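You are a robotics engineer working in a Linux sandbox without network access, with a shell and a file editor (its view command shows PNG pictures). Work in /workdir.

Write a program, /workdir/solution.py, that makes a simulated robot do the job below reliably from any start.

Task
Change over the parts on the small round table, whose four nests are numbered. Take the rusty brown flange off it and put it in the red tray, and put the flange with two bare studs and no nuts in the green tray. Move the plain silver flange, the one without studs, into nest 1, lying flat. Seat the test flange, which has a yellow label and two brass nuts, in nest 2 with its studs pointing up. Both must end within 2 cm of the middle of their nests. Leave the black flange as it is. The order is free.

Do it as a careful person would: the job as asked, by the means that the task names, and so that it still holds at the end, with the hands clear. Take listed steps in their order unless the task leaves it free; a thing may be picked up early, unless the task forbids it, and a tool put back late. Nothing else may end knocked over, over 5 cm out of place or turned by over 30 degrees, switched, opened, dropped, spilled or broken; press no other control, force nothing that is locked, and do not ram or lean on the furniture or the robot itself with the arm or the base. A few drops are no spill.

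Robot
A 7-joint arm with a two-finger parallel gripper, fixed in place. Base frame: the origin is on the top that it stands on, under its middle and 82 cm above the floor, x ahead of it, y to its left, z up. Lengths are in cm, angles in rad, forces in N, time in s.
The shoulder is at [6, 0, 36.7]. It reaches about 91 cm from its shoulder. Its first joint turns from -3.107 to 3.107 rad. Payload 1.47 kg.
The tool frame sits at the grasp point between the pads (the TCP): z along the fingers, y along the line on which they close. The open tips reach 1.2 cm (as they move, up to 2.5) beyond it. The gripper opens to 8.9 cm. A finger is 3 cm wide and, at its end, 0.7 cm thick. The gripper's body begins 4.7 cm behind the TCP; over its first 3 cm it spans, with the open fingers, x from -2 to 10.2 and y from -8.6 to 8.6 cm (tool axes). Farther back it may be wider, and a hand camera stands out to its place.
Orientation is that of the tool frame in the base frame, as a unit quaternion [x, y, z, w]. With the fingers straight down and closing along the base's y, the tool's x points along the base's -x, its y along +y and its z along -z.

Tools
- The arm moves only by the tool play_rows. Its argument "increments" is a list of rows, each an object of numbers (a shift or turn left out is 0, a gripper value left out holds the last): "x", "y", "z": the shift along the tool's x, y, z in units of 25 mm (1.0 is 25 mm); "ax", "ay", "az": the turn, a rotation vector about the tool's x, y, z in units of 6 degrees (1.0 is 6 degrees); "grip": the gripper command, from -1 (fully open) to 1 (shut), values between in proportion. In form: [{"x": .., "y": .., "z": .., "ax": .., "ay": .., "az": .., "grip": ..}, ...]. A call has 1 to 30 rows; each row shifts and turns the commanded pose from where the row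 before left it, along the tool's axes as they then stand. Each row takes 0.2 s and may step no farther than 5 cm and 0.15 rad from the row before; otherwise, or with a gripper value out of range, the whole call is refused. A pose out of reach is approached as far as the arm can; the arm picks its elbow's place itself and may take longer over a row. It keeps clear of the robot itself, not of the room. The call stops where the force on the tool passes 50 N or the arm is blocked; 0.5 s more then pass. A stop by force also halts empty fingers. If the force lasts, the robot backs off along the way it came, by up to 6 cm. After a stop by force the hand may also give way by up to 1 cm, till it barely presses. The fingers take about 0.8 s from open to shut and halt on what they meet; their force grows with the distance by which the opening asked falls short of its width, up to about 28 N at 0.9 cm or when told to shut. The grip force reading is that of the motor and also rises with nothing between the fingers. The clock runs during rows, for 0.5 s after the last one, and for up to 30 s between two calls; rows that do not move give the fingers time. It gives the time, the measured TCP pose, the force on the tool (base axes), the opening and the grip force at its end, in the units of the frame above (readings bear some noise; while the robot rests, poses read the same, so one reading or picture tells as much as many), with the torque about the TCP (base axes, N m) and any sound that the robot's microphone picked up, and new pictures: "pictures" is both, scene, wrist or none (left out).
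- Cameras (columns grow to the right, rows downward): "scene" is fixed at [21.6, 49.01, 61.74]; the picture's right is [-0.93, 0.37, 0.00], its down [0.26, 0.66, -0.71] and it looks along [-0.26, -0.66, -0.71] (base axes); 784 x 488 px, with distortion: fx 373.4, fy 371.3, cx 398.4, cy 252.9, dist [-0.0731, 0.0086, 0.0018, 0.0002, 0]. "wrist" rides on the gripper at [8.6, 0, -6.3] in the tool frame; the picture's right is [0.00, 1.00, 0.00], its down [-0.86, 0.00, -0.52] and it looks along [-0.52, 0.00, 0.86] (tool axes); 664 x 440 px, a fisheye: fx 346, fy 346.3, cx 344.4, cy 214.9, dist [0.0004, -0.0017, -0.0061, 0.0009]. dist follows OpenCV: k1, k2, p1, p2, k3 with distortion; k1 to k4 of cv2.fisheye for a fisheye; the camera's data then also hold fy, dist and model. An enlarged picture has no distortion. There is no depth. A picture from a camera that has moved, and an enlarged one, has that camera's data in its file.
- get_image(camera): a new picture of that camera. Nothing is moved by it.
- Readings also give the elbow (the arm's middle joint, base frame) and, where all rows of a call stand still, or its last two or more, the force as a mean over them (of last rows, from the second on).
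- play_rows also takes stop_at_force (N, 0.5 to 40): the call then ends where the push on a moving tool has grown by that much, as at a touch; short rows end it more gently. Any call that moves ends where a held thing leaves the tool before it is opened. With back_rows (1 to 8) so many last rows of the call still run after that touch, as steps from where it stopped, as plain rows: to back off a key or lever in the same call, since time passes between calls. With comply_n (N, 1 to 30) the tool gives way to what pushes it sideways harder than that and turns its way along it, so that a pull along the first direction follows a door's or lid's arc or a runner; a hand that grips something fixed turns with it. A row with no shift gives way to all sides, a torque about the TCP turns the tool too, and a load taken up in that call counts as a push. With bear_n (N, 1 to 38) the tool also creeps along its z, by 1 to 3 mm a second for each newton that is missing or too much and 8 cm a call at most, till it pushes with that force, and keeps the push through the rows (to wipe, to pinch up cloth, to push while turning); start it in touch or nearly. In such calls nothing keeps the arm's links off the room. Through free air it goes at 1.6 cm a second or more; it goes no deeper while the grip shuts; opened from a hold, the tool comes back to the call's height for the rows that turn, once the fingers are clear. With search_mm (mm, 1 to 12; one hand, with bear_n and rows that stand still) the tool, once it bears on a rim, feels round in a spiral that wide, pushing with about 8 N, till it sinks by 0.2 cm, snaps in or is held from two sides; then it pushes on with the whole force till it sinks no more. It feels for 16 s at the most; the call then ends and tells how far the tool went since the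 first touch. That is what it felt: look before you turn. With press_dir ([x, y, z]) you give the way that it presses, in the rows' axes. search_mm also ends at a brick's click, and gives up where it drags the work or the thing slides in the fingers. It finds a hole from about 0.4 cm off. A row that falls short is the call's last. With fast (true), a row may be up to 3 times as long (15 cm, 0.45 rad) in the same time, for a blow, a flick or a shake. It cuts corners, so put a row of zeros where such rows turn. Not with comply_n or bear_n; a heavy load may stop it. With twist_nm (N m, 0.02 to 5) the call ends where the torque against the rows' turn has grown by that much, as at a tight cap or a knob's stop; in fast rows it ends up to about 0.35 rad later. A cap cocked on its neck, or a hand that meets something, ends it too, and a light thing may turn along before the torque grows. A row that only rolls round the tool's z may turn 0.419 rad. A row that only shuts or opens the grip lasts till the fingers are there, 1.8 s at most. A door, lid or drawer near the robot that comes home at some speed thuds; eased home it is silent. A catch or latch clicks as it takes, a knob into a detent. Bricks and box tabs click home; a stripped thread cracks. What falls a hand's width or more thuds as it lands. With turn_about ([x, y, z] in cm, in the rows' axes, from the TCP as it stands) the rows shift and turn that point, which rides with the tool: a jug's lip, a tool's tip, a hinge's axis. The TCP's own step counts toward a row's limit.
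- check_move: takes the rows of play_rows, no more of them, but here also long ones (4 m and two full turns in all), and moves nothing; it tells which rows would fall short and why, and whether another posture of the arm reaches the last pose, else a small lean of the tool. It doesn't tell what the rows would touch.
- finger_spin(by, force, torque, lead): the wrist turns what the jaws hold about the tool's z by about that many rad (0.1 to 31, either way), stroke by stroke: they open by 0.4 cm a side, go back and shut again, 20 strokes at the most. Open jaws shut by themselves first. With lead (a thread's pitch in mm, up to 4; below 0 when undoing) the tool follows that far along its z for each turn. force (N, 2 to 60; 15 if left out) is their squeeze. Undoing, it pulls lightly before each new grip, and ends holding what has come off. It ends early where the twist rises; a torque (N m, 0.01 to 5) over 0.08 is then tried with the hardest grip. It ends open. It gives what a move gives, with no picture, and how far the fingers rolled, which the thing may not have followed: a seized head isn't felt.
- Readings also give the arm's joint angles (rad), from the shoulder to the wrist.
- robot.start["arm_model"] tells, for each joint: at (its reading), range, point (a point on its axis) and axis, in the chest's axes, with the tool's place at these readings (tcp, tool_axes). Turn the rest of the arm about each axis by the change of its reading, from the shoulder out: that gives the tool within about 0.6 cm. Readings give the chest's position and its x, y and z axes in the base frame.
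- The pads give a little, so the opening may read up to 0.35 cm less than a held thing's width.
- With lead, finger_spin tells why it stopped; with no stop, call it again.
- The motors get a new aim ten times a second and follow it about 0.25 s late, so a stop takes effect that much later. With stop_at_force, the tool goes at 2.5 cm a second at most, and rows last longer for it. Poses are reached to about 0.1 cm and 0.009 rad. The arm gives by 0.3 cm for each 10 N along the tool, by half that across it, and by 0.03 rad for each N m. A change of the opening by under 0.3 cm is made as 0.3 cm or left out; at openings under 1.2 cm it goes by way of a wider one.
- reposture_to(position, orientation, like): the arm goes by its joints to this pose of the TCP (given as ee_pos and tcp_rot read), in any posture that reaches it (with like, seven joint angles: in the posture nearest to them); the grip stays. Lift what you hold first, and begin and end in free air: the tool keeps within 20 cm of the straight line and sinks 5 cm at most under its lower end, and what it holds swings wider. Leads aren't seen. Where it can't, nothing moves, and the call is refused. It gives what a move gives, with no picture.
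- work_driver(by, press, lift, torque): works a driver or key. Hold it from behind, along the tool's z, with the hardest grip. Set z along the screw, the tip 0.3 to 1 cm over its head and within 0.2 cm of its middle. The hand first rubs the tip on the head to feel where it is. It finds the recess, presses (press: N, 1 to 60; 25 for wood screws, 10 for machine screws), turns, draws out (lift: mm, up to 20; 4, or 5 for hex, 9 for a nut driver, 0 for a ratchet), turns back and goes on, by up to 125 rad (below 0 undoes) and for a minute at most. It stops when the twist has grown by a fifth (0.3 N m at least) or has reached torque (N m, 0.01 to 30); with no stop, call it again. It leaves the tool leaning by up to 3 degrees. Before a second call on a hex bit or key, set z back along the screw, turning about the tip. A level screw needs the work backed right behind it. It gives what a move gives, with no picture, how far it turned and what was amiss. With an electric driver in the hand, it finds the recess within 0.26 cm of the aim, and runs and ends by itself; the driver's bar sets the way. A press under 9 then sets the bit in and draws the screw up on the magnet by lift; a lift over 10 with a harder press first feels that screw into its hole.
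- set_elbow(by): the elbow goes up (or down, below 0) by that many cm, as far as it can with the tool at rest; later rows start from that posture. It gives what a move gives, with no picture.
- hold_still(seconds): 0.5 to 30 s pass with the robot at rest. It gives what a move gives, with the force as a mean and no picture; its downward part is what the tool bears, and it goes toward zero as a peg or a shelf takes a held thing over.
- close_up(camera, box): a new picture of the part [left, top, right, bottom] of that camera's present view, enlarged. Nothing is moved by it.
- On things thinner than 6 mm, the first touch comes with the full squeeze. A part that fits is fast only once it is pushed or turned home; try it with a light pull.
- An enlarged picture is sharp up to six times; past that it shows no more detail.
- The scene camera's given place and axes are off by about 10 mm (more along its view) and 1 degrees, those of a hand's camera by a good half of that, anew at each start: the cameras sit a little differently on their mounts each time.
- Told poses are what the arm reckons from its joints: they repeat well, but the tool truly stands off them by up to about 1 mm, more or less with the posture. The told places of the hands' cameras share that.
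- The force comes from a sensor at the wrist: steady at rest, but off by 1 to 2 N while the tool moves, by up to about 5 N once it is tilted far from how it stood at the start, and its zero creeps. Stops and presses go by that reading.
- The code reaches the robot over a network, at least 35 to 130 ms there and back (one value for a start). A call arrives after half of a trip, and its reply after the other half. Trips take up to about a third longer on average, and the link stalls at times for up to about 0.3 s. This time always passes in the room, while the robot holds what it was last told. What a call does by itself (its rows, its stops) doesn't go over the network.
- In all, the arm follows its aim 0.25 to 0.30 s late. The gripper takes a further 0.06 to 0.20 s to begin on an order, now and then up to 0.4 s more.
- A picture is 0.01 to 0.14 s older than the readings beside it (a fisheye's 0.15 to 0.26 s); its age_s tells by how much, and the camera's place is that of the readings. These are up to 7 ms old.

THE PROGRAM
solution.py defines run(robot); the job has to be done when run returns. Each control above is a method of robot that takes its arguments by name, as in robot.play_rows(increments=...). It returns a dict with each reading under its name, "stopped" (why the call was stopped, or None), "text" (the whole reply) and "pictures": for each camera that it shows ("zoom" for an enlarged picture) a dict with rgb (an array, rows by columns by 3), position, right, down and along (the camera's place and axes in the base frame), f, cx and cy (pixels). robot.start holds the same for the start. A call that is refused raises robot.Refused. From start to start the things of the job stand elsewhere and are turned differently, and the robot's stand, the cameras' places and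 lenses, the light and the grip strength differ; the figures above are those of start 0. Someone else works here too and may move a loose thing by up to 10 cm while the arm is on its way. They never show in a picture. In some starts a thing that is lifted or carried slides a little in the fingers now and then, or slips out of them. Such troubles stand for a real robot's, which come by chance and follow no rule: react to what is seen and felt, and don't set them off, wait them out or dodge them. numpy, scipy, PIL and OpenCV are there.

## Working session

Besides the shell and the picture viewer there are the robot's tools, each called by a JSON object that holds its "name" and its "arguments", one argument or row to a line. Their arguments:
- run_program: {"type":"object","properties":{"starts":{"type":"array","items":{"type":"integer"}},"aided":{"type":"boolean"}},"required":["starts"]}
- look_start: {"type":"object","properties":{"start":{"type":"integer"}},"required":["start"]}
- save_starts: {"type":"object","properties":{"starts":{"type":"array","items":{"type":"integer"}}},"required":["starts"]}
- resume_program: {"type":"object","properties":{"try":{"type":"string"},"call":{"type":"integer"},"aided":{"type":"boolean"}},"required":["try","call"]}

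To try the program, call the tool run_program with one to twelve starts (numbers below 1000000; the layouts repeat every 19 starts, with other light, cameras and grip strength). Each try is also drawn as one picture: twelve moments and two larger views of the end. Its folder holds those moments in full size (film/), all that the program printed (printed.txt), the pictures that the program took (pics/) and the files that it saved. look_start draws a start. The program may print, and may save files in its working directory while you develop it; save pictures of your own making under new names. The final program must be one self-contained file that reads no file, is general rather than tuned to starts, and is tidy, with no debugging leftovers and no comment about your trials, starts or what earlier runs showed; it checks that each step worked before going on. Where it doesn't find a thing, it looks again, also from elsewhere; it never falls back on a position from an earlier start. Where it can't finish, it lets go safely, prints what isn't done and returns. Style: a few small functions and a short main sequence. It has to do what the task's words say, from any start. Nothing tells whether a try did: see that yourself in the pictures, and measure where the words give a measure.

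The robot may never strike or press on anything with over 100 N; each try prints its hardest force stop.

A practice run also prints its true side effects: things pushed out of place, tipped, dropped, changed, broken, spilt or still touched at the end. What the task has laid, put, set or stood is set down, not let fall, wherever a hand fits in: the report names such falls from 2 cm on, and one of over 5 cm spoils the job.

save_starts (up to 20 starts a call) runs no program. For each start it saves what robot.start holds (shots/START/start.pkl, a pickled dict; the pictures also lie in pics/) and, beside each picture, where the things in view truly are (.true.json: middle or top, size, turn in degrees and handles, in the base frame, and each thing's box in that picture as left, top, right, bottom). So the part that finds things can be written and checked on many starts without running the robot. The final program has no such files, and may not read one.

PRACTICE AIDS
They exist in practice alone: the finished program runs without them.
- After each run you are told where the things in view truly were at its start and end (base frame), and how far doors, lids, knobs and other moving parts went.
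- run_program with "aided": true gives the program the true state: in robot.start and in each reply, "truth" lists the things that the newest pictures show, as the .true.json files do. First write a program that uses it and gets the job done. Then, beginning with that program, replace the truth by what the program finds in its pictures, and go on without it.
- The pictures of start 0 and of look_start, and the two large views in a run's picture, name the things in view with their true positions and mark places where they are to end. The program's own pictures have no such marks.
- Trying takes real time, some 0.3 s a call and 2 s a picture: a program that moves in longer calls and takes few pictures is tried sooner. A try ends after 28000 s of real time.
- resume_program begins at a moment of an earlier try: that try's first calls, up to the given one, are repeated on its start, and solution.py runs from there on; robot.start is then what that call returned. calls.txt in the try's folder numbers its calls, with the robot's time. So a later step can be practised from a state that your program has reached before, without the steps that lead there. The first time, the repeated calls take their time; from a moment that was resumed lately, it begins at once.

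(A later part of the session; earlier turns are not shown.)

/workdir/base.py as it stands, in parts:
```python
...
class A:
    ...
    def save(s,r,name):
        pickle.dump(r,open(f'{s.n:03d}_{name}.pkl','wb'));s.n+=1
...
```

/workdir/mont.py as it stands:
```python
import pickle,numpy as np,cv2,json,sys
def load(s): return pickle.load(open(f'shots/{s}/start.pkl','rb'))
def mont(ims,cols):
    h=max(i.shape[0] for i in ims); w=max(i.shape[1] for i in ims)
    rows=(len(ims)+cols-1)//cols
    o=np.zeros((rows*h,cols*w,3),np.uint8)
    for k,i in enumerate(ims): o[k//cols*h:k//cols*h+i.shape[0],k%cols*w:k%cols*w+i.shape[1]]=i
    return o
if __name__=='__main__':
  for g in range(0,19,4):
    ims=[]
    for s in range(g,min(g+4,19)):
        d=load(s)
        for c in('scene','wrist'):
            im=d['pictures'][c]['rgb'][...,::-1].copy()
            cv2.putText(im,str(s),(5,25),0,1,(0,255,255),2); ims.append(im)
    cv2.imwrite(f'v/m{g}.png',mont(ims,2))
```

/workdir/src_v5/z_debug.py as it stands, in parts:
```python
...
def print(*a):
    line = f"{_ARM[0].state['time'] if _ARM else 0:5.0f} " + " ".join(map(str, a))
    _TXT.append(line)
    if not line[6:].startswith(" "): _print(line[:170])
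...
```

```bash
cd /workdir; cat src/h_job.py
```

```text
# ---------------------------------------------------------------- the job

def travel(arm, scene, goal, without=None):
    arm.follow(route(arm.pose, goal, scene.obstacles(without=without), hand(arm.width, arm.hold)))


def look_at(arm, scene, target, distance, sides=(0,)):
    """Pictures of the target from above, turned to these sides, as far as the hand can go there."""
    views = []
    for pose in (viewpoint(scene, target, distance, side) for side in sides):
        if pose is not None:
            if arm.hold is None and arm.twisted():
                arm.unwind()
            travel(arm, scene, pose)
            if arm.hold is None:
                arm.width = 2 * BODY_R
                arm.grip(arm.width + SLACK)
            views.append(arm.look(scene.table))
    return views


def glimpses(arm, scene):
    """The pictures from the start, then new ones from high up all round."""
    yield from map(View, arm.robot.start["pictures"].values())
    for turn in (0, 0.8, -0.8, 1.6, -1.6):
        yield from look_at(arm, scene, (flat(*SHOULDER[:2], TABLE_Z, turn) @ flat(48))[:3, 3], 58)


def find_table(arm, scene):
    """Finds the table, calibrates the hand camera on it, reads its numbers and notes what else shows."""
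    for table, score in (table_in(view, (30, 0), 170) for view in glimpses(arm, scene)):
        if score < 0.35:
            continue
        views, outward = [], flat(yaw=bearing(table))[:3, 0]
        for distance, side in ((38, 0), (28, -1.3), (28, 1.3)):
            views += look_at(arm, scene, [*table[:2, 3], TABLE_Z] + 5 * side * outward, distance, [side])
        fits = [table_in(view, table[:3, 3], 20) for view in views]
        fits = [(view, pose) for view, (pose, score) in zip(views, fits) if score > 0.35]
        if len(fits) > 1:
            break
    else:
        raise DeadEnd("the round table is nowhere to be seen")
    views, poses = zip(*fits)
    arm.mount, table = calibrate(views, poses)
    views = [View(view.picture, arm.mount) for view in views]
    scene.table = max(table @ yaws(360, 90), key=lambda pose: legibility(views, pose))
    scene.white = np.median(views[0].sample(apply(table, grid(26, 26, 0.5))), (0, 1))
    for view, name in itertools.product(views[::-1], (*TRAYS, "test flange")):
        scene.note(name, [view], table[:3, 3], 110)
    scene.note_flanges(views, table[:3, 3], 40)


def find(arm, scene, name):
    """Looks for a tray or flange where it was last seen, then all round, and gives the close views that show it."""
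    close, sides = (42, [0]) if name in TRAYS else (24, [-1.1, 1.1])
    last = scene.things.get(name, scene.table)[:3, 3]
    looks = [(last, close, sides), (last, close + 6, [2.1, 0, -2.1][:2 * len(sides) - 1])] * (name in scene.things)
    sweep = sorted(apply(scene.table, LOOKOUTS), key=lambda place: norm(place - last))
    for target, distance, turns in looks + [(place, 45, [0]) for place in sweep if radius(frame(place)) > 15]:
        for _ in range(3):
            views = look_at(arm, scene, target, distance, turns)
            score = scene.note(name, views, target, 1.5 * distance) if views else 0
            if not score:
                break
            seen = scene.things[name][:3, 3]
            if score > 0.4 and distance <= close + 6 and norm(seen - target) < close / 4:
                return views
            target, distance, turns = (seen, close, sides) if distance > close + 6 else (seen, distance, turns)
    raise DeadEnd(f"the {name} is nowhere to be seen within reach")


def inspect_goal(arm, scene, goal):
    """Looks where the tray stands now, or what lies in and round the nest."""
    if goal in TRAYS:
        find(arm, scene, goal)
    else:
        middle = (scene.table @ nest(NESTS[goal]))[:3, 3]
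        scene.note_flanges(look_at(arm, scene, middle, 26), middle, 30)


def pick(arm, scene, name):
    """Grips the flange, after a last look at it from just above."""
    flange, (grasp, arm.width) = scene.things[name], picking(scene, name)
    scene.failed_grasps.append(grasp)
    scene.handled.add(name)
    arm.grip(arm.width + SLACK)
    travel(arm, scene, grasp @ flat(z=-7))
    blocked, view = arm.feel(grasp @ flat(z=-1.3)) > 0.3, arm.look(scene.table)
    if abs(view.eye(flange)[2]) > 5 and not view.hidden(apply(flange, PLATE)).any():
        seen = flange_near([view], flange)
        if flange_score([view], seen) < 0.3 or apart(seen, flange) > 0.6 or abs(seen[:3, 0] @ flange[:3, 1]) > 0.08:
            raise Trouble(f"the {name} is no longer where it was")
    if blocked or arm.feel(grasp, 0.25) > 0.25:
        raise Trouble("the hand touched something on its way down")
    hold = inv(arm.pose) @ flange
    arm.grip(arm.width - SQUEEZE)
    print("    closed", arm.state["force"], arm.state["opening"], arm.state["ee_pos"])  # DEV
    if not -0.45 < arm.state["opening"] - arm.width < 0.7:
        raise Trouble(f"the fingers missed the {name}")
    scene.failed_grasps.pop()
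    arm.hold = hold


def lift(arm, scene, name):
    """Takes the held flange off what it lay on, and out from under any overhang."""
    clear = way_out(arm.pose, scene.obstacles(scene.things[name][2, 3] + 1.6, name), hand(arm.width, arm.hold))
    for pose in (raised(arm.pose, 0.8), raised(clear, 0.5)):
        arm.feel(pose, force=15)


def check_hold(arm):
    """Measures how the flange sits in the fingers now, unless it is seen edge-on, and gives the picture."""
    view = arm.look()
    flange, score = held_flange(view, arm.pose, arm.hold)
    if score > 0.4 and abs(view.eye(flange)[2]) > 3:
        arm.hold = inv(arm.pose) @ flange
    return view


def lower(arm, scene, name):
    """Carries the held flange to just above its place, looking at it on the way; None where that is blocked."""
    def target():
        check_hold(arm)
        spot = placing(scene, name, arm.width, arm.hold, spots(scene, name))[0]
        if spot is None:
            raise Trouble(f"there is no way to set the {name} down")
        return spot

    spot, rim = target(), TRAYS[JOBS[name]][2] if JOBS[name] in TRAYS else 0
    hover = 1.8 if apart(arm.pose @ arm.hold, spot) < 17 else max(STUD_TOP, rim - spot[2, 3]) + 0.5
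    travel(arm, scene, raised(spot @ inv(arm.hold), hover), name)
    spot = target()
    down = spot @ inv(arm.hold)
    if apart(arm.pose, down) > arm.pose[2, 3] - down[2, 3] + 0.3:
        travel(arm, scene, raised(down, arm.pose[2, 3] - down[2, 3]), name)
    return spot if arm.feel(raised(down, 1.2)) < 0.5 else None


def place(arm, scene, name):
    """Sets the held flange down by feel, after a last look at how it stands to the table."""
    for _ in range(3):
        spot = lower(arm, scene, name)
        if spot is not None:
            break
        inspect_goal(arm, scene, JOBS[name])
    else:
        raise Trouble(f"something is in the way at {JOBS[name]}")
    view = check_hold(arm)
    if spot[2, 3] > TABLE_Z - 0.1:
        spot = refine([view], table_edges, scene.table, [0.1, 0.1, 1e-3, 1e-4, 1e-4, 0.01]) @ inv(scene.table) @ spot
    arm.feel(raised(spot @ inv(arm.hold), 1), 0.5)
    arm.feel(raised(arm.pose, -6), 0.12, 3)
    (scene.fallen.add if slant(spot) > 0.1 else scene.fallen.discard)(name)
    scene.things[name] = spot
    arm.release()


def is_done(arm, scene, name):
    """Looks whether the flange lies in its tray, or flat between the blocks of its nest."""
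    if name in scene.fallen:
        return False
    goal, views = JOBS[name], find(arm, scene, name)
    if goal in TRAYS:
        find(arm, scene, goal)
        x, y, z = (inv(scene.things[goal]) @ scene.things[name])[:3, 3]
        return bool(abs(x) < TRAYS[goal][0] / 2 - 3 and abs(y) < TRAYS[goal][1] / 2 - 3 and z < 1.5)
    table = refine(views, table_edges, scene.table, [0.3, 0.3, 0.3, 0.01, 0.01, 0.01])
    seat = inv(table @ nest(NESTS[goal])) @ scene.things[name]
    print("   seat", np.round([*seat[:3, 3], np.degrees(np.arcsin(seat[1, 0])), np.degrees(np.arccos(seat[2, 2]))], 2))  # DEV
    return bool(norm(seat[:2, 3]) < 0.6 and abs(seat[1, 0]) < 0.13 and seat[2, 3] < 0.25 and seat[2, 2] > np.cos(0.045))


def transfer(arm, scene, name):
    """Moves one flange to its goal, or to a better place to take it from; if that fails, puts it back."""
    inspect_goal(arm, scene, JOBS[name])
    find(arm, scene, name)
    pick(arm, scene, name)
    origin = arm.pose
    try:
        lift(arm, scene, name)
        place(arm, scene, name)
    except Trouble:
        scene.fallen.add(name)
        if arm.hold is not None:
            with contextlib.suppress(Trouble):
                travel(arm, scene, raised(origin, 2), name)
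        scene.things[name] = flat(*arm.pose[:2, 3], scene.floor_at(arm.pose[:3, 3]))
        raise
    return is_done(arm, scene, name)


def let_go(arm):
    """Sets down whatever is still held, opens the hand and takes it up out of the way."""
    if arm.hold is not None:
        with contextlib.suppress(Trouble):
            arm.feel(raised(arm.pose, -arm.pose[2, 3]), 0.5, 3)
    arm.release()
    arm.unwind()


def attempt(tries, step, arm, *arguments):
    """Runs a step till it works, letting go after any trouble, and tells whether it did."""
    for _ in range(tries):
        try:
            if step(arm, *arguments) is not False:
                return True
        except (Trouble, arm.robot.Refused) as trouble:
            print(f"Trouble: {trouble}")
            let_go(arm)
            if isinstance(trouble, DeadEnd):
                break
    return False


def change_over(arm, scene):
    """Moves the flanges in turn, then checks all of them and goes over the rest again; gives those not in place."""
    undone = list(JOBS)
    for _ in range(3):
        for name in undone:
            attempt(12, transfer, arm, scene, name)
        undone = [name for name in JOBS if not attempt(1, is_done, arm, scene, name)]
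        if not undone:
            break
    return undone


def run(robot):
    arm, scene = Arm(robot), Scene()
    arm.unwind()
    undone = change_over(arm, scene) if attempt(2, find_table, arm, scene) else list(JOBS)
    arm.unwind()
    for name in undone:
        print(f"Not done: the {name} has not been set down in {JOBS[name]}.")
    if not undone:
        print("All four flanges are in place.")
```

View /workdir/runs/028_start330/film.png

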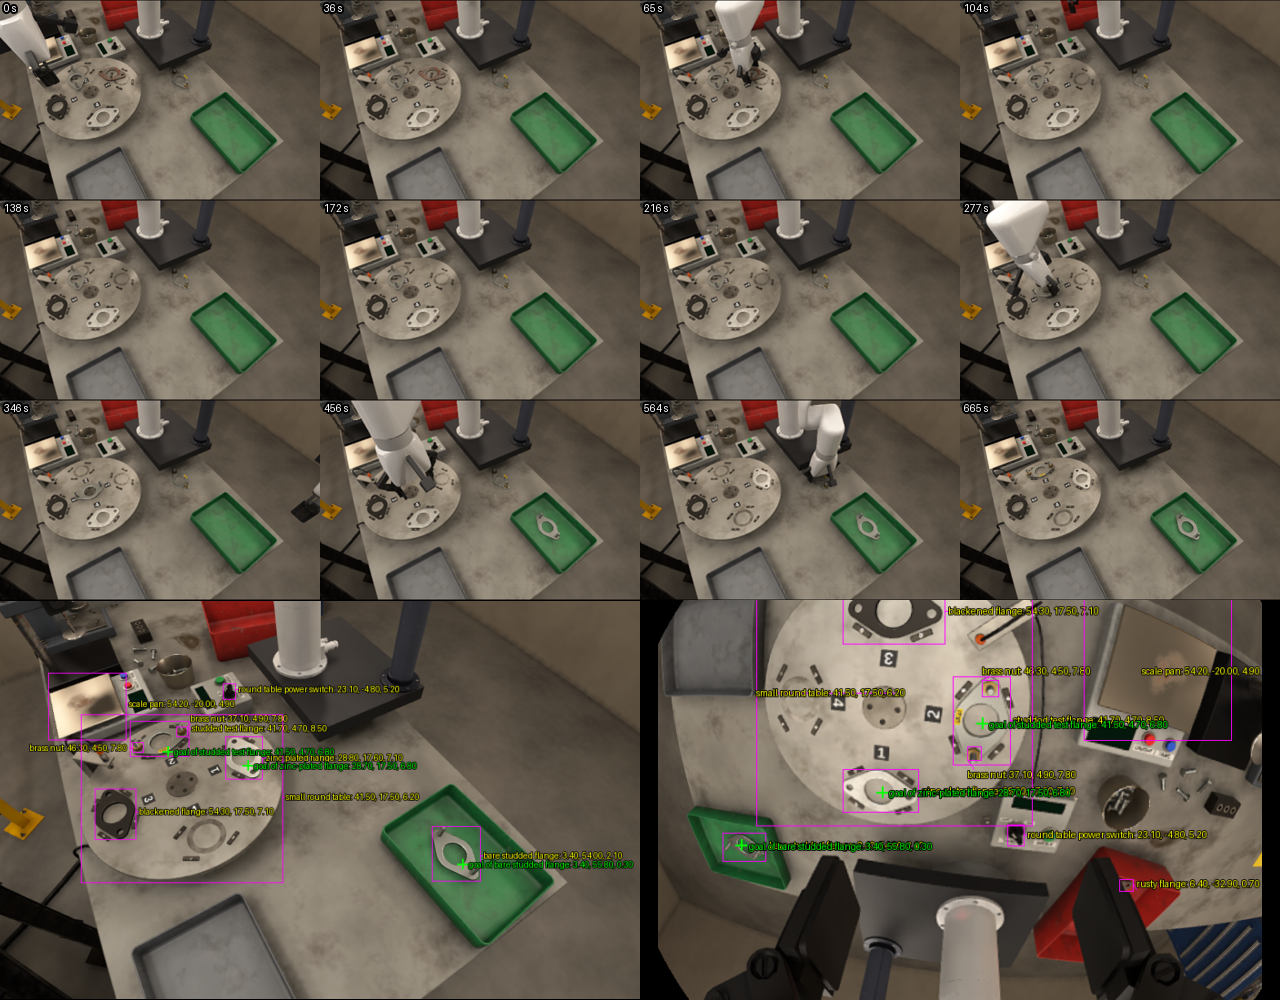

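```bash
cd /workdir; ls runs/028_start330 runs/028_start330/film; ls runs/028_start330/pics | grep png | tr '\n' ' '; cat src/g_arm.py
```

```text
runs/028_start330:
calls.txt
film
film.png
pics
printed.txt
solution.py

runs/028_start330/film:
00_0s.png
01_36s.png
02_65s.png
03_104s.png
04_138s.png
05_172s.png
06_216s.png
07_277s.png
08_346s.png
09_456s.png
10_564s.png
11_665s.png
000_scene.png 000_wrist.png 006_wrist.png 009_wrist.png 012_wrist.png 016_wrist.png 020_wrist.png 023_wrist.png 027_wrist.png 033_wrist.png 042_wrist.png 045_wrist.png 048_wrist.png 053_wrist.png 066_wrist.png 068_wrist.png 071_wrist.png 076_wrist.png 082_wrist.png 091_wrist.png 093_wrist.png 096_wrist.png 099_wrist.png 105_wrist.png 107_wrist.png 110_wrist.png 117_wrist.png 119_wrist.png 121_wrist.png 126_wrist.png 130_wrist.png 132_wrist.png 136_wrist.png 141_wrist.png 144_wrist.png 146_wrist.png 152_wrist.png 155_wrist.png 157_wrist.png 159_wrist.png 162_wrist.png 164_wrist.png 167_wrist.png 178_wrist.png 180_wrist.png 182_wrist.png 186_wrist.png 191_wrist.png 193_wrist.png 195_wrist.png 202_wrist.png 204_wrist.png 206_wrist.png 209_wrist.png 211_wrist.png 213_wrist.png 216_wrist.png 222_wrist.png 229_wrist.png 231_wrist.png 234_wrist.png 237_wrist.png 242_wrist.png 244_wrist.png 246_wrist.png 253_wrist.png 255_wrist.png 257_wrist.png 260_wrist.png 262_wrist.png 265_wrist.png 275_wrist.png 277_wrist.png 279_wrist.png 282_wrist.png 288_wrist.png 290_wrist.png 292_wrist.png 298_wrist.png 301_wrist.png 304_wrist.png 306_wrist.png 308_wrist.png 312_wrist.png 314_wrist.png 316_wrist.png 318_wrist.png 320_wrist.png 322_wrist.png 325_wrist.png 

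# ---------------------------------------------------------------- moving

class Arm:
    """The robot. asked is the opening last asked for, width that of the present grasp, and hold the pose of the
    gripped flange in the tool frame, or None."""

    def __init__(self, robot):
        self.robot, self.state, self.mount = robot, robot.start, np.eye(4)
        self.asked, self.width, self.hold = robot.start["opening"], 2 * BODY_R, None

    @property
    def pose(self):
        return frame(self.state["ee_pos"], Rotation.from_quat(self.state["tcp_rot"]).as_rotvec())

    def gripping(self):
        """Whether something keeps the fingers from shutting as far as they were told."""
        return self.state["opening"] > max(self.asked + 0.4, 0.15)

    def twisted(self):
        """Whether the arm has wound itself far from its upright posture."""
        return (np.abs(self.state["joint angles"][0:5:2]) > [2.4, 1.7, 1.7]).any()

    def play(self, poses, **options):
        """Goes through the poses and notices if the held flange is lost."""
        rows = []
        for a, b in itertools.pairwise([self.pose, *poses, *[poses[-1]] * 3]):
            step = inv(a) @ b
            turn = Rotation.from_matrix(step[:3, :3]).as_rotvec(degrees=True) / 6
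            rows.append(dict(zip(("x", "y", "z", "ax", "ay", "az"), map(float, [*step[:3, 3] / 2.5, *turn]))))
        for first in range(0, len(rows), 30):
            self.state = self.robot.play_rows(increments=rows[first:first + 30], **options)
            if self.hold is not None and ("left the tool" in (self.state["stopped"] or "") or not self.gripping()):
                self.hold = None
                raise Trouble("the flange slipped out")
            if self.state["stopped"] or "out of reach" in self.state["text"]:
                break

    def follow(self, poses):
        self.play(poses)
        if self.state["stopped"] or apart(self.pose, poses[-1]) > 1.5:
            raise Trouble(self.state["stopped"] or "the arm fell short")

    def feel(self, goal, step=2.0, force=4):
        """Goes straight towards goal till it touches something, and tells how far short it stopped."""
        self.play(line(self.pose, goal, step), stop_at_force=force)
        return apart(self.pose, goal)

    def grip(self, opening):
        if abs(opening - self.asked) > 0.25:
            self.asked = opening
            self.state = self.robot.play_rows(increments=[{"grip": float(np.clip(1 - opening / 4.45, -1, 1))}])

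    def release(self):
        """Opens the fingers a little wider than what is between them, and draws back."""
        self.hold = None
        self.grip(max(self.width, self.state["opening"] if self.gripping() else 0) + SLACK)
        self.feel(self.pose @ flat(z=-5), force=10)

    def unwind(self):
        """Goes up and into the posture in which the whole arm stands in one upright plane."""
        self.play(line(self.pose, raised(self.pose, max(36 - self.pose[2, 3], 0)), 3))
        turn = float(bearing(self.pose))
        goal = flat(*SHOULDER[:2], 40, turn) @ flat(40) @ DOWN
        with contextlib.suppress(self.robot.Refused):
            self.state = self.robot.reposture_to(position=goal[:3, 3].tolist(), like=[turn, -0.27, 0, 2.11, 0, 1.3, 0],
                                                 orientation=Rotation.from_matrix(goal[:3, :3]).as_quat().tolist())

    def look(self, table=None):
        return View(self.robot.get_image(camera="wrist")["pictures"]["wrist"], self.mount, table)
```

```bash
cd /workdir; cat lib.py | head -60; python3 - <<'E'
from PIL import Image, ImageDraw
names="023 027 033 042 045 048 053 066 068 071 076 082 091 093 096 099 105 107 110 117".split()
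W,H=332,220
im=Image.new('RGB',(W*4,H*5))
for i,n in enumerate(names):
    p=Image.open(f'runs/028_start330/pics/{n}_wrist.png').resize((W,H))
    ImageDraw.Draw(p).text((5,5),n,fill='yellow')
    im.paste(p,((i%4)*W,(i//4)*H))
im.save('v/a.png')
E
cat runs/028_start330/pics/033_wrist.json
```

```text
import pickle,glob,json,time,os
for f in sorted(glob.glob('/workdir/src/[a-y]_*.py')): exec(compile(open(f).read(),f,'exec'))
from mont import mont,load
np.set_printoptions(precision=2,suppress=True,linewidth=160)
NAMES={'rusty flange':'rusty flange','zinc-plated flange':'plain flange','bare studded flange':'bare-studded flange','studded test flange':'test flange','blackened flange':'black flange'}
def tr(truth):
    o={}
    for t in truth or []:
        n=t['name']
        if n in NAMES: o[NAMES[n]]=flat(*t['centre'][:2],t['centre'][2]-t['size'][2]/2,np.radians(t['yaw']));o['tilt '+NAMES[n]]=t['tilt']
        if n=='round table nest one': o['table']=flat(*t['top'],np.radians(t['yaw']))@inv(nest(1))
        if n=='red scrap tray': o['red tray']=flat(*(t.get('top') or t['centre'])[:2],0,np.radians(t['yaw']))
        if n=='green tray': o['green tray']=flat(*(t.get('top') or t['centre'])[:2],0,np.radians(t['yaw']))
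    return o
def draw(view,segs,im=None,k=1,col=(0,255,0)):
    if im is None: im=cv2.resize(view.rgb,None,fx=k,fy=k,interpolation=cv2.INTER_CUBIC)
    for p in view.project(segs[:,0]):
        x,y=np.round((p+.5)*k-.5).astype(int)
        if 0<=x<im.shape[1] and 0<=y<im.shape[0]: im[y:y+1+(k>1),x:x+1+(k>1)]=col
    return im
def W(f,im): cv2.imwrite('/workdir/v/'+f+'.png',im[...,::-1] if im.ndim==3 else im)
def dpose(a,b,sym=np.pi):
    return np.r_[a[:3,3]-b[:3,3],np.degrees((heading(a)-heading(b)+sym/2)%sym-sym/2)]
def getlog(run):
    log=pickle.load(open(f'/workdir/runs/{run}/log.pkl','rb'))
    for l in log: l['pic']['rgb']=cv2.imdecode(l['pic']['rgb'],1)
    return log
def show(run,idx,cols=3,k=1,f='a'):
    log=getlog(run);ims=[]
    for i in idx:
        im=log[i]['pic']['rgb'].copy();cv2.putText(im,f"{i} {log[i]['tag'][:40]} t={log[i]['time']:.0f}",(5,18),0,.55,(255,255,0),2)
        ims.append(cv2.resize(im,None,fx=k,fy=k,interpolation=cv2.INTER_AREA))
    W(f,mont(ims,cols))
{"position": [38.03, 7.52, 16.17], "right": [-0.6633, -0.7483, 0.0069], "down": [-0.6382, 0.5705, 0.5169], "along": [-0.3908, 0.3384, -0.856], "f": 346.0, "cx": 344.4, "cy": 214.9, "fy": 346.3, "dist": [0.0004, -0.0017, -0.0061, 0.0009], "model": "fisheye", "age_s": 0.162}
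```

View /workdir/v/a.png

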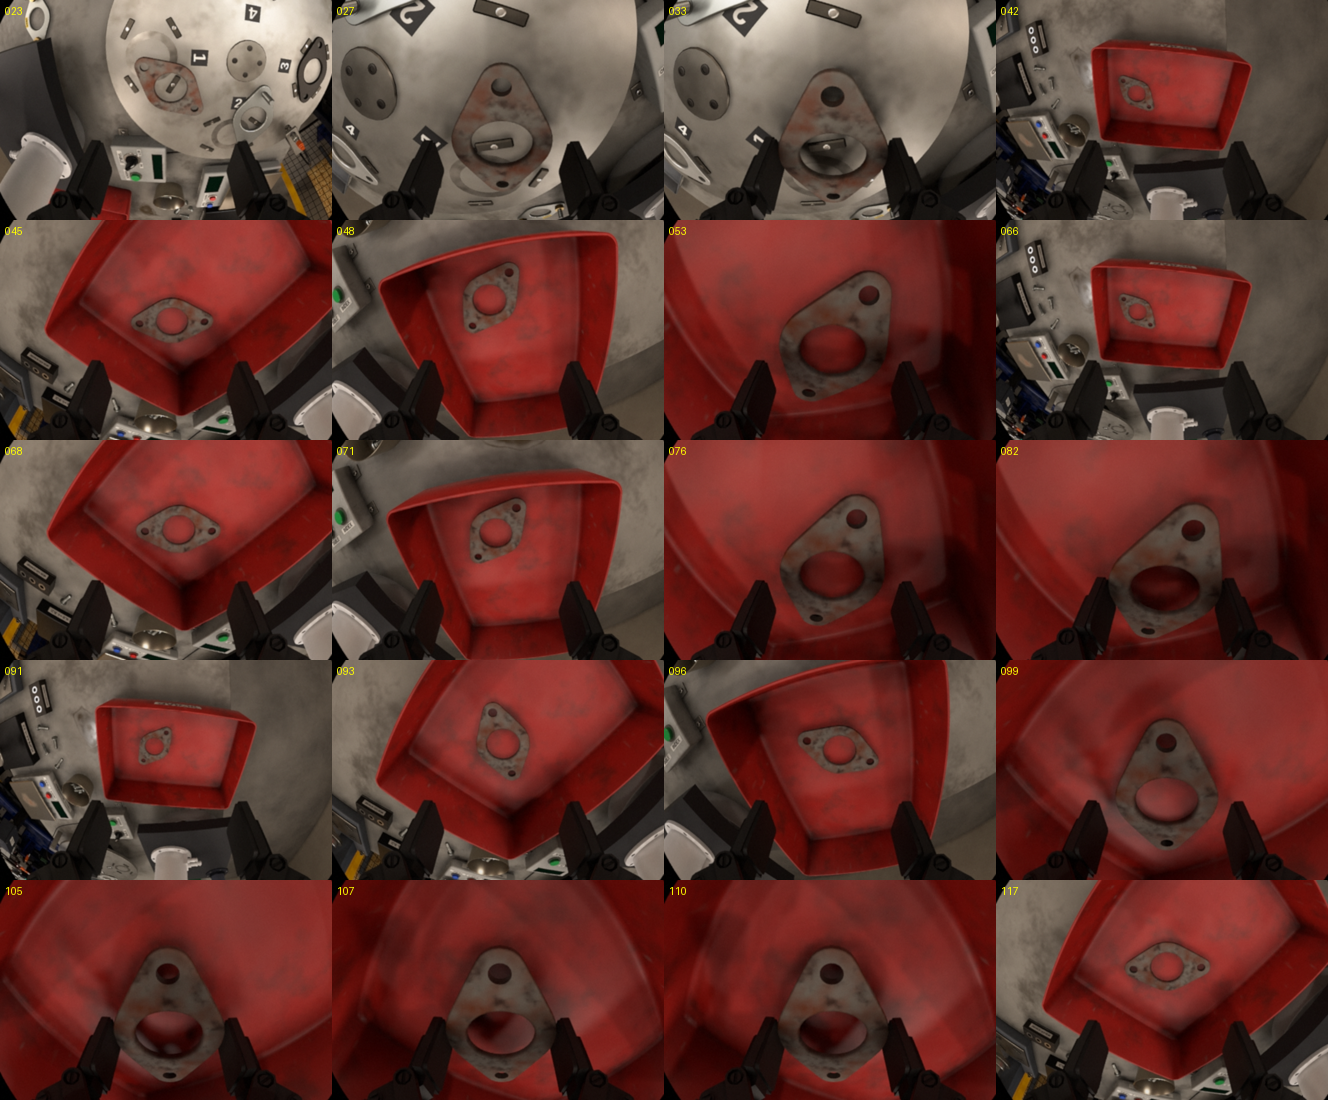

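```bash
cd /workdir; cp solution.py solution_final_v5.py; cat > solution.py <<'E'
def run(robot):
    print(robot.start["text"])
    r = robot.hold_still(seconds=1.0)
    print(r["text"])
E
```

```text
(no output)
```

{"name": "resume_program", "arguments": {
  "try": "028_start330",
  "call": 26
}}

```text
start 330: the program ran to its end; ended at 78 s after 1 calls; force stops 0; side effects: rusty flange was dropped, not set down; rusty flange was let fall 11 cm into its place; picture: runs/029_start330/film.png
truly, at the start (base frame, cm): rusty flange middle [31.3, 13.2, 7.1], turned -41.0 degrees; zinc-plated flange middle [41.5, 30.3, 7.1], turned 180.0 degrees; round table nest one top [28.7, 17.5, 6.8], turned -90.0 degrees; bare studded flange middle [44.5, 8.4, 8.7], turned -97.0 degrees; green tray top [3.4, 55.8, 0.3], turned -86.0 degrees; studded test flange middle [5.3, 25.5, 1.7], turned -90.0 degrees; round table nest two top [41.5, 4.7, 6.8], turned 0.0 degrees; blackened flange middle [54.3, 17.5, 7.1], turned 90.0 degrees; small round table middle [41.5, 17.5, 6.2], turned to 0.0 degrees (shut 0.0, open 360.0); grey tray middle [50.0, 54.0, 2.0], turned -90.0 degrees
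truly, at the end (base frame, cm): rusty flange middle [10.2, -31.7, 0.7], turned -57.0 degrees; red scrap tray top [2.5, -32.1, 0.3], turned -12.0 degrees; zinc-plated flange middle [41.5, 30.3, 7.1], turned 180.0 degrees; round table nest one top [28.7, 17.5, 6.8], turned -90.0 degrees; bare studded flange middle [44.5, 8.4, 8.7], turned -97.0 degrees; green tray top [3.4, 55.8, 0.3], turned -86.0 degrees; studded test flange middle [5.3, 25.5, 1.7], turned -90.0 degrees; round table nest two top [41.5, 4.7, 6.8], turned 0.0 degrees; blackened flange middle [54.3, 17.5, 7.1], turned 90.0 degrees; red scrap tray middle [2.5, -32.1, 4.5], turned -12.0 degrees; stud middle [29.9, -23.9, 2.1], turned 88.0 degrees; stud middle [31.1, -22.5, 2.0], turned -87.0 degrees; steel cup middle [31.0, -23.0, 2.5], turned -90.0 degrees; round table index button middle [23.1, -10.9, 4.5], slid to -0.0 (shut 0.0, open 0.4); stud middle [31.7, -23.0, 1.1], turned 175.0 degrees; stud middle [34.1, -37.8, 0.7], turned -25.0 degrees
truly, parts that move: small round table turns from 0 (shut) to 360 (open) degrees: 0 at the start, 0 to 0 on the way, 0 at the end; round table power switch turns from 0 (shut) to 90 (open) degrees: 0 at the start, 0 to 0 on the way, 0 at the end; round table index button slides from 0 (shut) to 4 (open) mm: -0 at the start, -0 to -0 on the way, -0 at the end; scale power button slides from 0 (shut) to 4 (open) mm: -0 at the start, -0 to -0 on the way, -0 at the end; scale pan slides from 0 (shut) to 8 (open) mm: -0 at the start, -0 to -0 on the way, -0 at the end; gauge plunger slides from 0 (shut) to 70 (open) mm: 0 at the start, 0 to 0 on the way, 0 at the end
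time: 76.7
ee_pos: [8.45, -32.78, 13.37]
tcp_rot: [0.87, -0.493, 0.003, -0.004]
force: [0.2, 0.0, -0.3]
wrist_torque: [0.0, 0.03, -0.01]
opening: 5.8
finger_force: 0.0
joint angles: [-1.234, -0.033, -0.269, 2.752, 0.003, 0.424, -0.476]
elbow: [6.0, -4.32, 66.2]
joints allow a turn about the tool's z of: [3.491, -2.618]
chest position: [-0.0, 0.01, 36.68]
chest axes: [[1.0, 0.0, 0.0], [0.0, 1.0, 0.0], [0.0, 0.0, 1.0]]
stopped in row 30: the held thing left the tool; the commanded pose is now the measured one
time: 78.3
ee_pos: [8.46, -32.78, 13.36]
tcp_rot: [0.87, -0.493, 0.003, -0.004]
force: [0.2, -0.1, -0.2]
mean force: [0.16, -0.06, -0.23]
wrist_torque: [0.02, 0.03, -0.01]
opening: 5.8
finger_force: 0.1
joint angles: [-1.234, -0.033, -0.269, 2.752, 0.003, 0.424, -0.476]
elbow: [6.0, -4.32, 66.2]
chest position: [-0.0, 0.01, 36.68]
chest axes: [[1.0, 0.0, 0.0], [0.0, 1.0, 0.0], [0.0, 0.0, 1.0]]
```

{"name": "resume_program", "arguments": {
  "try": "028_start330",
  "call": 44
}}

```text
start 330: the program ran to its end; ended at 116 s after 1 calls; force stops 0; side effects: rusty flange was dropped, not set down; rusty flange was let fall 9 cm into its place; picture: runs/030_start330/film.png
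truly, at the start (base frame, cm): rusty flange middle [31.3, 13.2, 7.1], turned -41.0 degrees; zinc-plated flange middle [41.5, 30.3, 7.1], turned 180.0 degrees; round table nest one top [28.7, 17.5, 6.8], turned -90.0 degrees; bare studded flange middle [44.5, 8.4, 8.7], turned -97.0 degrees; green tray top [3.4, 55.8, 0.3], turned -86.0 degrees; studded test flange middle [5.3, 25.5, 1.7], turned -90.0 degrees; round table nest two top [41.5, 4.7, 6.8], turned 0.0 degrees; blackened flange middle [54.3, 17.5, 7.1], turned 90.0 degrees; small round table middle [41.5, 17.5, 6.2], turned to 0.0 degrees (shut 0.0, open 360.0); grey tray middle [50.0, 54.0, 2.0], turned -90.0 degrees
truly, at the end (base frame, cm): rusty flange middle [34.1, -14.3, 0.3], turned -71.0 degrees; red scrap tray top [2.1, -32.8, 0.3], turned -12.0 degrees; zinc-plated flange middle [41.5, 30.3, 7.1], turned 180.0 degrees; round table nest one top [28.7, 17.5, 6.8], turned -90.0 degrees; bare studded flange middle [44.5, 8.4, 8.7], turned -97.0 degrees; green tray top [3.4, 55.8, 0.3], turned -86.0 degrees; studded test flange middle [5.3, 25.5, 1.7], turned -90.0 degrees; round table nest two top [41.5, 4.7, 6.8], turned 0.0 degrees; blackened flange middle [54.3, 17.5, 7.1], turned 90.0 degrees; red scrap tray middle [2.1, -32.8, 4.5], turned -12.0 degrees; stud middle [29.9, -23.9, 2.1], turned 87.0 degrees; steel cup middle [31.0, -23.1, 2.5], turned -90.0 degrees; stud middle [34.1, -37.8, 0.7], turned -25.0 degrees; round table index button middle [23.1, -10.9, 4.5], slid to -0.0 (shut 0.0, open 0.4); stud middle [35.5, -31.6, 0.7], turned 120.0 degrees; stud middle [36.8, -42.9, 0.7], turned 65.0 degrees
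truly, parts that move: small round table turns from 0 (shut) to 360 (open) degrees: 0 at the start, 0 to 0 on the way, 0 at the end; scale power button slides from 0 (shut) to 4 (open) mm: -0 at the start, -0 to -0 on the way, -0 at the end; scale tare button slides from 0 (shut) to 4 (open) mm: -0 at the start, -0 to -0 on the way, -0 at the end; round table power switch turns from 0 (shut) to 90 (open) degrees: 0 at the start, 0 to 0 on the way, 0 at the end; gauge plunger slides from 0 (shut) to 70 (open) mm: 0 at the start, 0 to 0 on the way, 0 at the end; scale pan slides from 0 (shut) to 8 (open) mm: -0 at the start, -0 to -0 on the way, -0 at the end; round table index button slides from 0 (shut) to 4 (open) mm: -0 at the start, -0 to -0 on the way, -0 at the end
time: 114.6
ee_pos: [10.2, -33.01, 3.54]
tcp_rot: [0.271, 0.963, -0.003, -0.003]
force: [0.1, -0.2, -0.2]
mean force: [0.0, -0.18, -0.13]
wrist_torque: [0.04, 0.02, 0.0]
opening: 5.8
finger_force: 0.0
joint angles: [-1.475, 0.384, 0.005, 2.697, -0.133, 0.058, 2.351]
elbow: [7.51, -15.8, 61.91]
joints allow a turn about the tool's z of: [1.745, -6.283]
chest position: [-0.0, 0.01, 36.68]
chest axes: [[1.0, 0.0, 0.0], [0.0, 1.0, 0.0], [0.0, 0.0, 1.0]]
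time: 116.2
ee_pos: [10.21, -33.01, 3.54]
tcp_rot: [0.271, 0.963, -0.003, -0.003]
force: [0.0, -0.2, -0.2]
mean force: [0.02, -0.18, -0.17]
wrist_torque: [0.05, 0.01, 0.0]
opening: 5.8
finger_force: 0.1
joint angles: [-1.475, 0.384, 0.005, 2.697, -0.133, 0.058, 2.351]
elbow: [7.51, -15.8, 61.91]
chest position: [-0.0, 0.01, 36.68]
chest axes: [[1.0, 0.0, 0.0], [0.0, 1.0, 0.0], [0.0, 0.0, 1.0]]
```

{"name": "resume_program", "arguments": {
  "try": "028_start330",
  "call": 64
}}

```text
start 330: the program ran to its end; ended at 165 s after 1 calls; force stops 0; side effects: rusty flange was dropped, not set down; rusty flange was let fall 9 cm into its place; picture: runs/031_start330/film.png
truly, at the start (base frame, cm): rusty flange middle [31.3, 13.2, 7.1], turned -41.0 degrees; zinc-plated flange middle [41.5, 30.3, 7.1], turned 180.0 degrees; round table nest one top [28.7, 17.5, 6.8], turned -90.0 degrees; bare studded flange middle [44.5, 8.4, 8.7], turned -97.0 degrees; green tray top [3.4, 55.8, 0.3], turned -86.0 degrees; studded test flange middle [5.3, 25.5, 1.7], turned -90.0 degrees; round table nest two top [41.5, 4.7, 6.8], turned 0.0 degrees; blackened flange middle [54.3, 17.5, 7.1], turned 90.0 degrees; small round table middle [41.5, 17.5, 6.2], turned to 0.0 degrees (shut 0.0, open 360.0); grey tray middle [50.0, 54.0, 2.0], turned -90.0 degrees
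truly, at the end (base frame, cm): rusty flange middle [34.1, -14.3, 0.3], turned -71.0 degrees; red scrap tray top [1.7, -33.5, 0.3], turned -12.0 degrees; zinc-plated flange middle [41.5, 30.3, 7.1], turned 180.0 degrees; round table nest one top [28.7, 17.5, 6.8], turned -90.0 degrees; bare studded flange middle [44.5, 8.4, 8.7], turned -97.0 degrees; green tray top [3.4, 55.8, 0.3], turned -86.0 degrees; studded test flange middle [5.3, 25.5, 1.7], turned -90.0 degrees; round table nest two top [41.5, 4.7, 6.8], turned 0.0 degrees; blackened flange middle [54.3, 17.5, 7.1], turned 90.0 degrees; red scrap tray middle [1.7, -33.5, 4.5], turned -12.0 degrees; stud middle [29.9, -23.9, 2.1], turned 87.0 degrees; steel cup middle [31.0, -23.1, 2.5], turned -90.0 degrees; round table index button middle [23.1, -10.9, 4.5], slid to -0.0 (shut 0.0, open 0.4); stud middle [34.1, -37.8, 0.7], turned -25.0 degrees; stud middle [35.5, -31.6, 0.7], turned 120.0 degrees; round table power switch middle [23.1, -4.8, 5.2], turned to 0.0 degrees (shut 0.0, open 90.0)
truly, parts that move: small round table turns from 0 (shut) to 360 (open) degrees: 0 at the start, 0 to 0 on the way, 0 at the end; round table index button slides from 0 (shut) to 4 (open) mm: -0 at the start, -0 to -0 on the way, -0 at the end; round table power switch turns from 0 (shut) to 90 (open) degrees: 0 at the start, 0 to 0 on the way, 0 at the end; gauge plunger slides from 0 (shut) to 70 (open) mm: 0 at the start, 0 to 0 on the way, 0 at the end
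time: 163.0
ee_pos: [6.53, -32.51, 4.06]
tcp_rot: [0.81, -0.586, 0.005, -0.006]
force: [0.3, -0.2, -0.3]
mean force: [0.14, -0.57, -0.75]
wrist_torque: [0.02, 0.04, 0.0]
opening: 5.8
finger_force: 0.0
joint angles: [-1.593, 0.351, 0.037, 2.724, 0.045, 0.072, -0.353]
elbow: [5.91, -15.0, 62.41]
joints allow a turn about the tool's z of: [4.363, -3.665]
chest position: [-0.0, 0.01, 36.68]
chest axes: [[1.0, 0.0, 0.0], [0.0, 1.0, 0.0], [0.0, 0.0, 1.0]]
time: 164.5
ee_pos: [6.53, -32.52, 4.06]
tcp_rot: [0.81, -0.586, 0.005, -0.006]
force: [0.1, -0.3, -0.3]
mean force: [0.2, -0.25, -0.31]
wrist_torque: [0.05, 0.03, 0.0]
opening: 5.8
finger_force: 0.1
joint angles: [-1.593, 0.351, 0.037, 2.724, 0.045, 0.072, -0.351]
elbow: [5.91, -15.0, 62.41]
chest position: [-0.0, 0.01, 36.68]
chest axes: [[1.0, 0.0, 0.0], [0.0, 1.0, 0.0], [0.0, 0.0, 1.0]]
```

{"name": "resume_program", "arguments": {
  "try": "028_start330",
  "call": 90
}}

```text
start 330: the program ran to its end; ended at 215 s after 1 calls; force stops 0; side effects: rusty flange was dropped, not set down; rusty flange was let fall 9 cm into its place; picture: runs/032_start330/film.png
truly, at the start (base frame, cm): rusty flange middle [31.3, 13.2, 7.1], turned -41.0 degrees; zinc-plated flange middle [41.5, 30.3, 7.1], turned 180.0 degrees; round table nest one top [28.7, 17.5, 6.8], turned -90.0 degrees; bare studded flange middle [44.5, 8.4, 8.7], turned -97.0 degrees; green tray top [3.4, 55.8, 0.3], turned -86.0 degrees; studded test flange middle [5.3, 25.5, 1.7], turned -90.0 degrees; round table nest two top [41.5, 4.7, 6.8], turned 0.0 degrees; blackened flange middle [54.3, 17.5, 7.1], turned 90.0 degrees; small round table middle [41.5, 17.5, 6.2], turned to 0.0 degrees (shut 0.0, open 360.0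); grey tray middle [50.0, 54.0, 2.0], turned -90.0 degrees
truly, at the end (base frame, cm): rusty flange middle [34.1, -14.3, 0.3], turned -71.0 degrees; red scrap tray top [1.6, -33.4, 0.3], turned -12.0 degrees; zinc-plated flange middle [41.5, 30.3, 7.1], turned 180.0 degrees; round table nest one top [28.7, 17.5, 6.8], turned -90.0 degrees; bare studded flange middle [44.5, 8.4, 8.7], turned -97.0 degrees; green tray top [3.4, 55.8, 0.3], turned -86.0 degrees; studded test flange middle [5.3, 25.5, 1.7], turned -90.0 degrees; round table nest two top [41.5, 4.7, 6.8], turned 0.0 degrees; blackened flange middle [54.3, 17.5, 7.1], turned 90.0 degrees; red scrap tray middle [1.6, -33.4, 4.5], turned -12.0 degrees; stud middle [29.9, -23.9, 2.1], turned 87.0 degrees; steel cup middle [31.0, -23.1, 2.5], turned -90.0 degrees; round table index button middle [23.1, -10.9, 4.5], slid to -0.0 (shut 0.0, open 0.4); stud middle [34.1, -37.8, 0.7], turned -25.0 degrees; stud middle [35.5, -31.6, 0.7], turned 120.0 degrees; round table power switch middle [23.1, -4.8, 5.2], turned to 0.0 degrees (shut 0.0, open 90.0)
truly, parts that move: small round table turns from 0 (shut) to 360 (open) degrees: 0 at the start, 0 to 0 on the way, 0 at the end; round table index button slides from 0 (shut) to 4 (open) mm: -0 at the start, -0 to -0 on the way, -0 at the end; round table power switch turns from 0 (shut) to 90 (open) degrees: 0 at the start, 0 to 0 on the way, 0 at the end
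time: 212.9
ee_pos: [6.34, -32.79, 7.57]
tcp_rot: [0.867, -0.499, 0.002, 0.0]
force: [0.1, -0.1, -0.4]
mean force: [0.16, -0.14, -0.29]
wrist_torque: [0.02, 0.02, 0.0]
opening: 8.2
finger_force: 0.0
joint angles: [-1.546, 0.201, -0.01, 2.749, 0.03, 0.188, -0.541]
elbow: [6.21, -11.0, 64.41]
joints allow a turn about the tool's z of: [4.363, -3.316]
chest position: [-0.0, 0.01, 36.68]
chest axes: [[1.0, 0.0, 0.0], [0.0, 1.0, 0.0], [0.0, 0.0, 1.0]]
time: 214.5
ee_pos: [6.34, -32.78, 7.56]
tcp_rot: [0.867, -0.499, 0.002, 0.0]
force: [0.2, -0.2, -0.3]
mean force: [0.18, -0.16, -0.35]
wrist_torque: [0.02, 0.03, 0.0]
opening: 8.2
finger_force: 0.1
joint angles: [-1.546, 0.201, -0.01, 2.749, 0.03, 0.188, -0.541]
elbow: [6.21, -11.0, 64.41]
chest position: [-0.0, 0.01, 36.68]
chest axes: [[1.0, 0.0, 0.0], [0.0, 1.0, 0.0], [0.0, 0.0, 1.0]]
```

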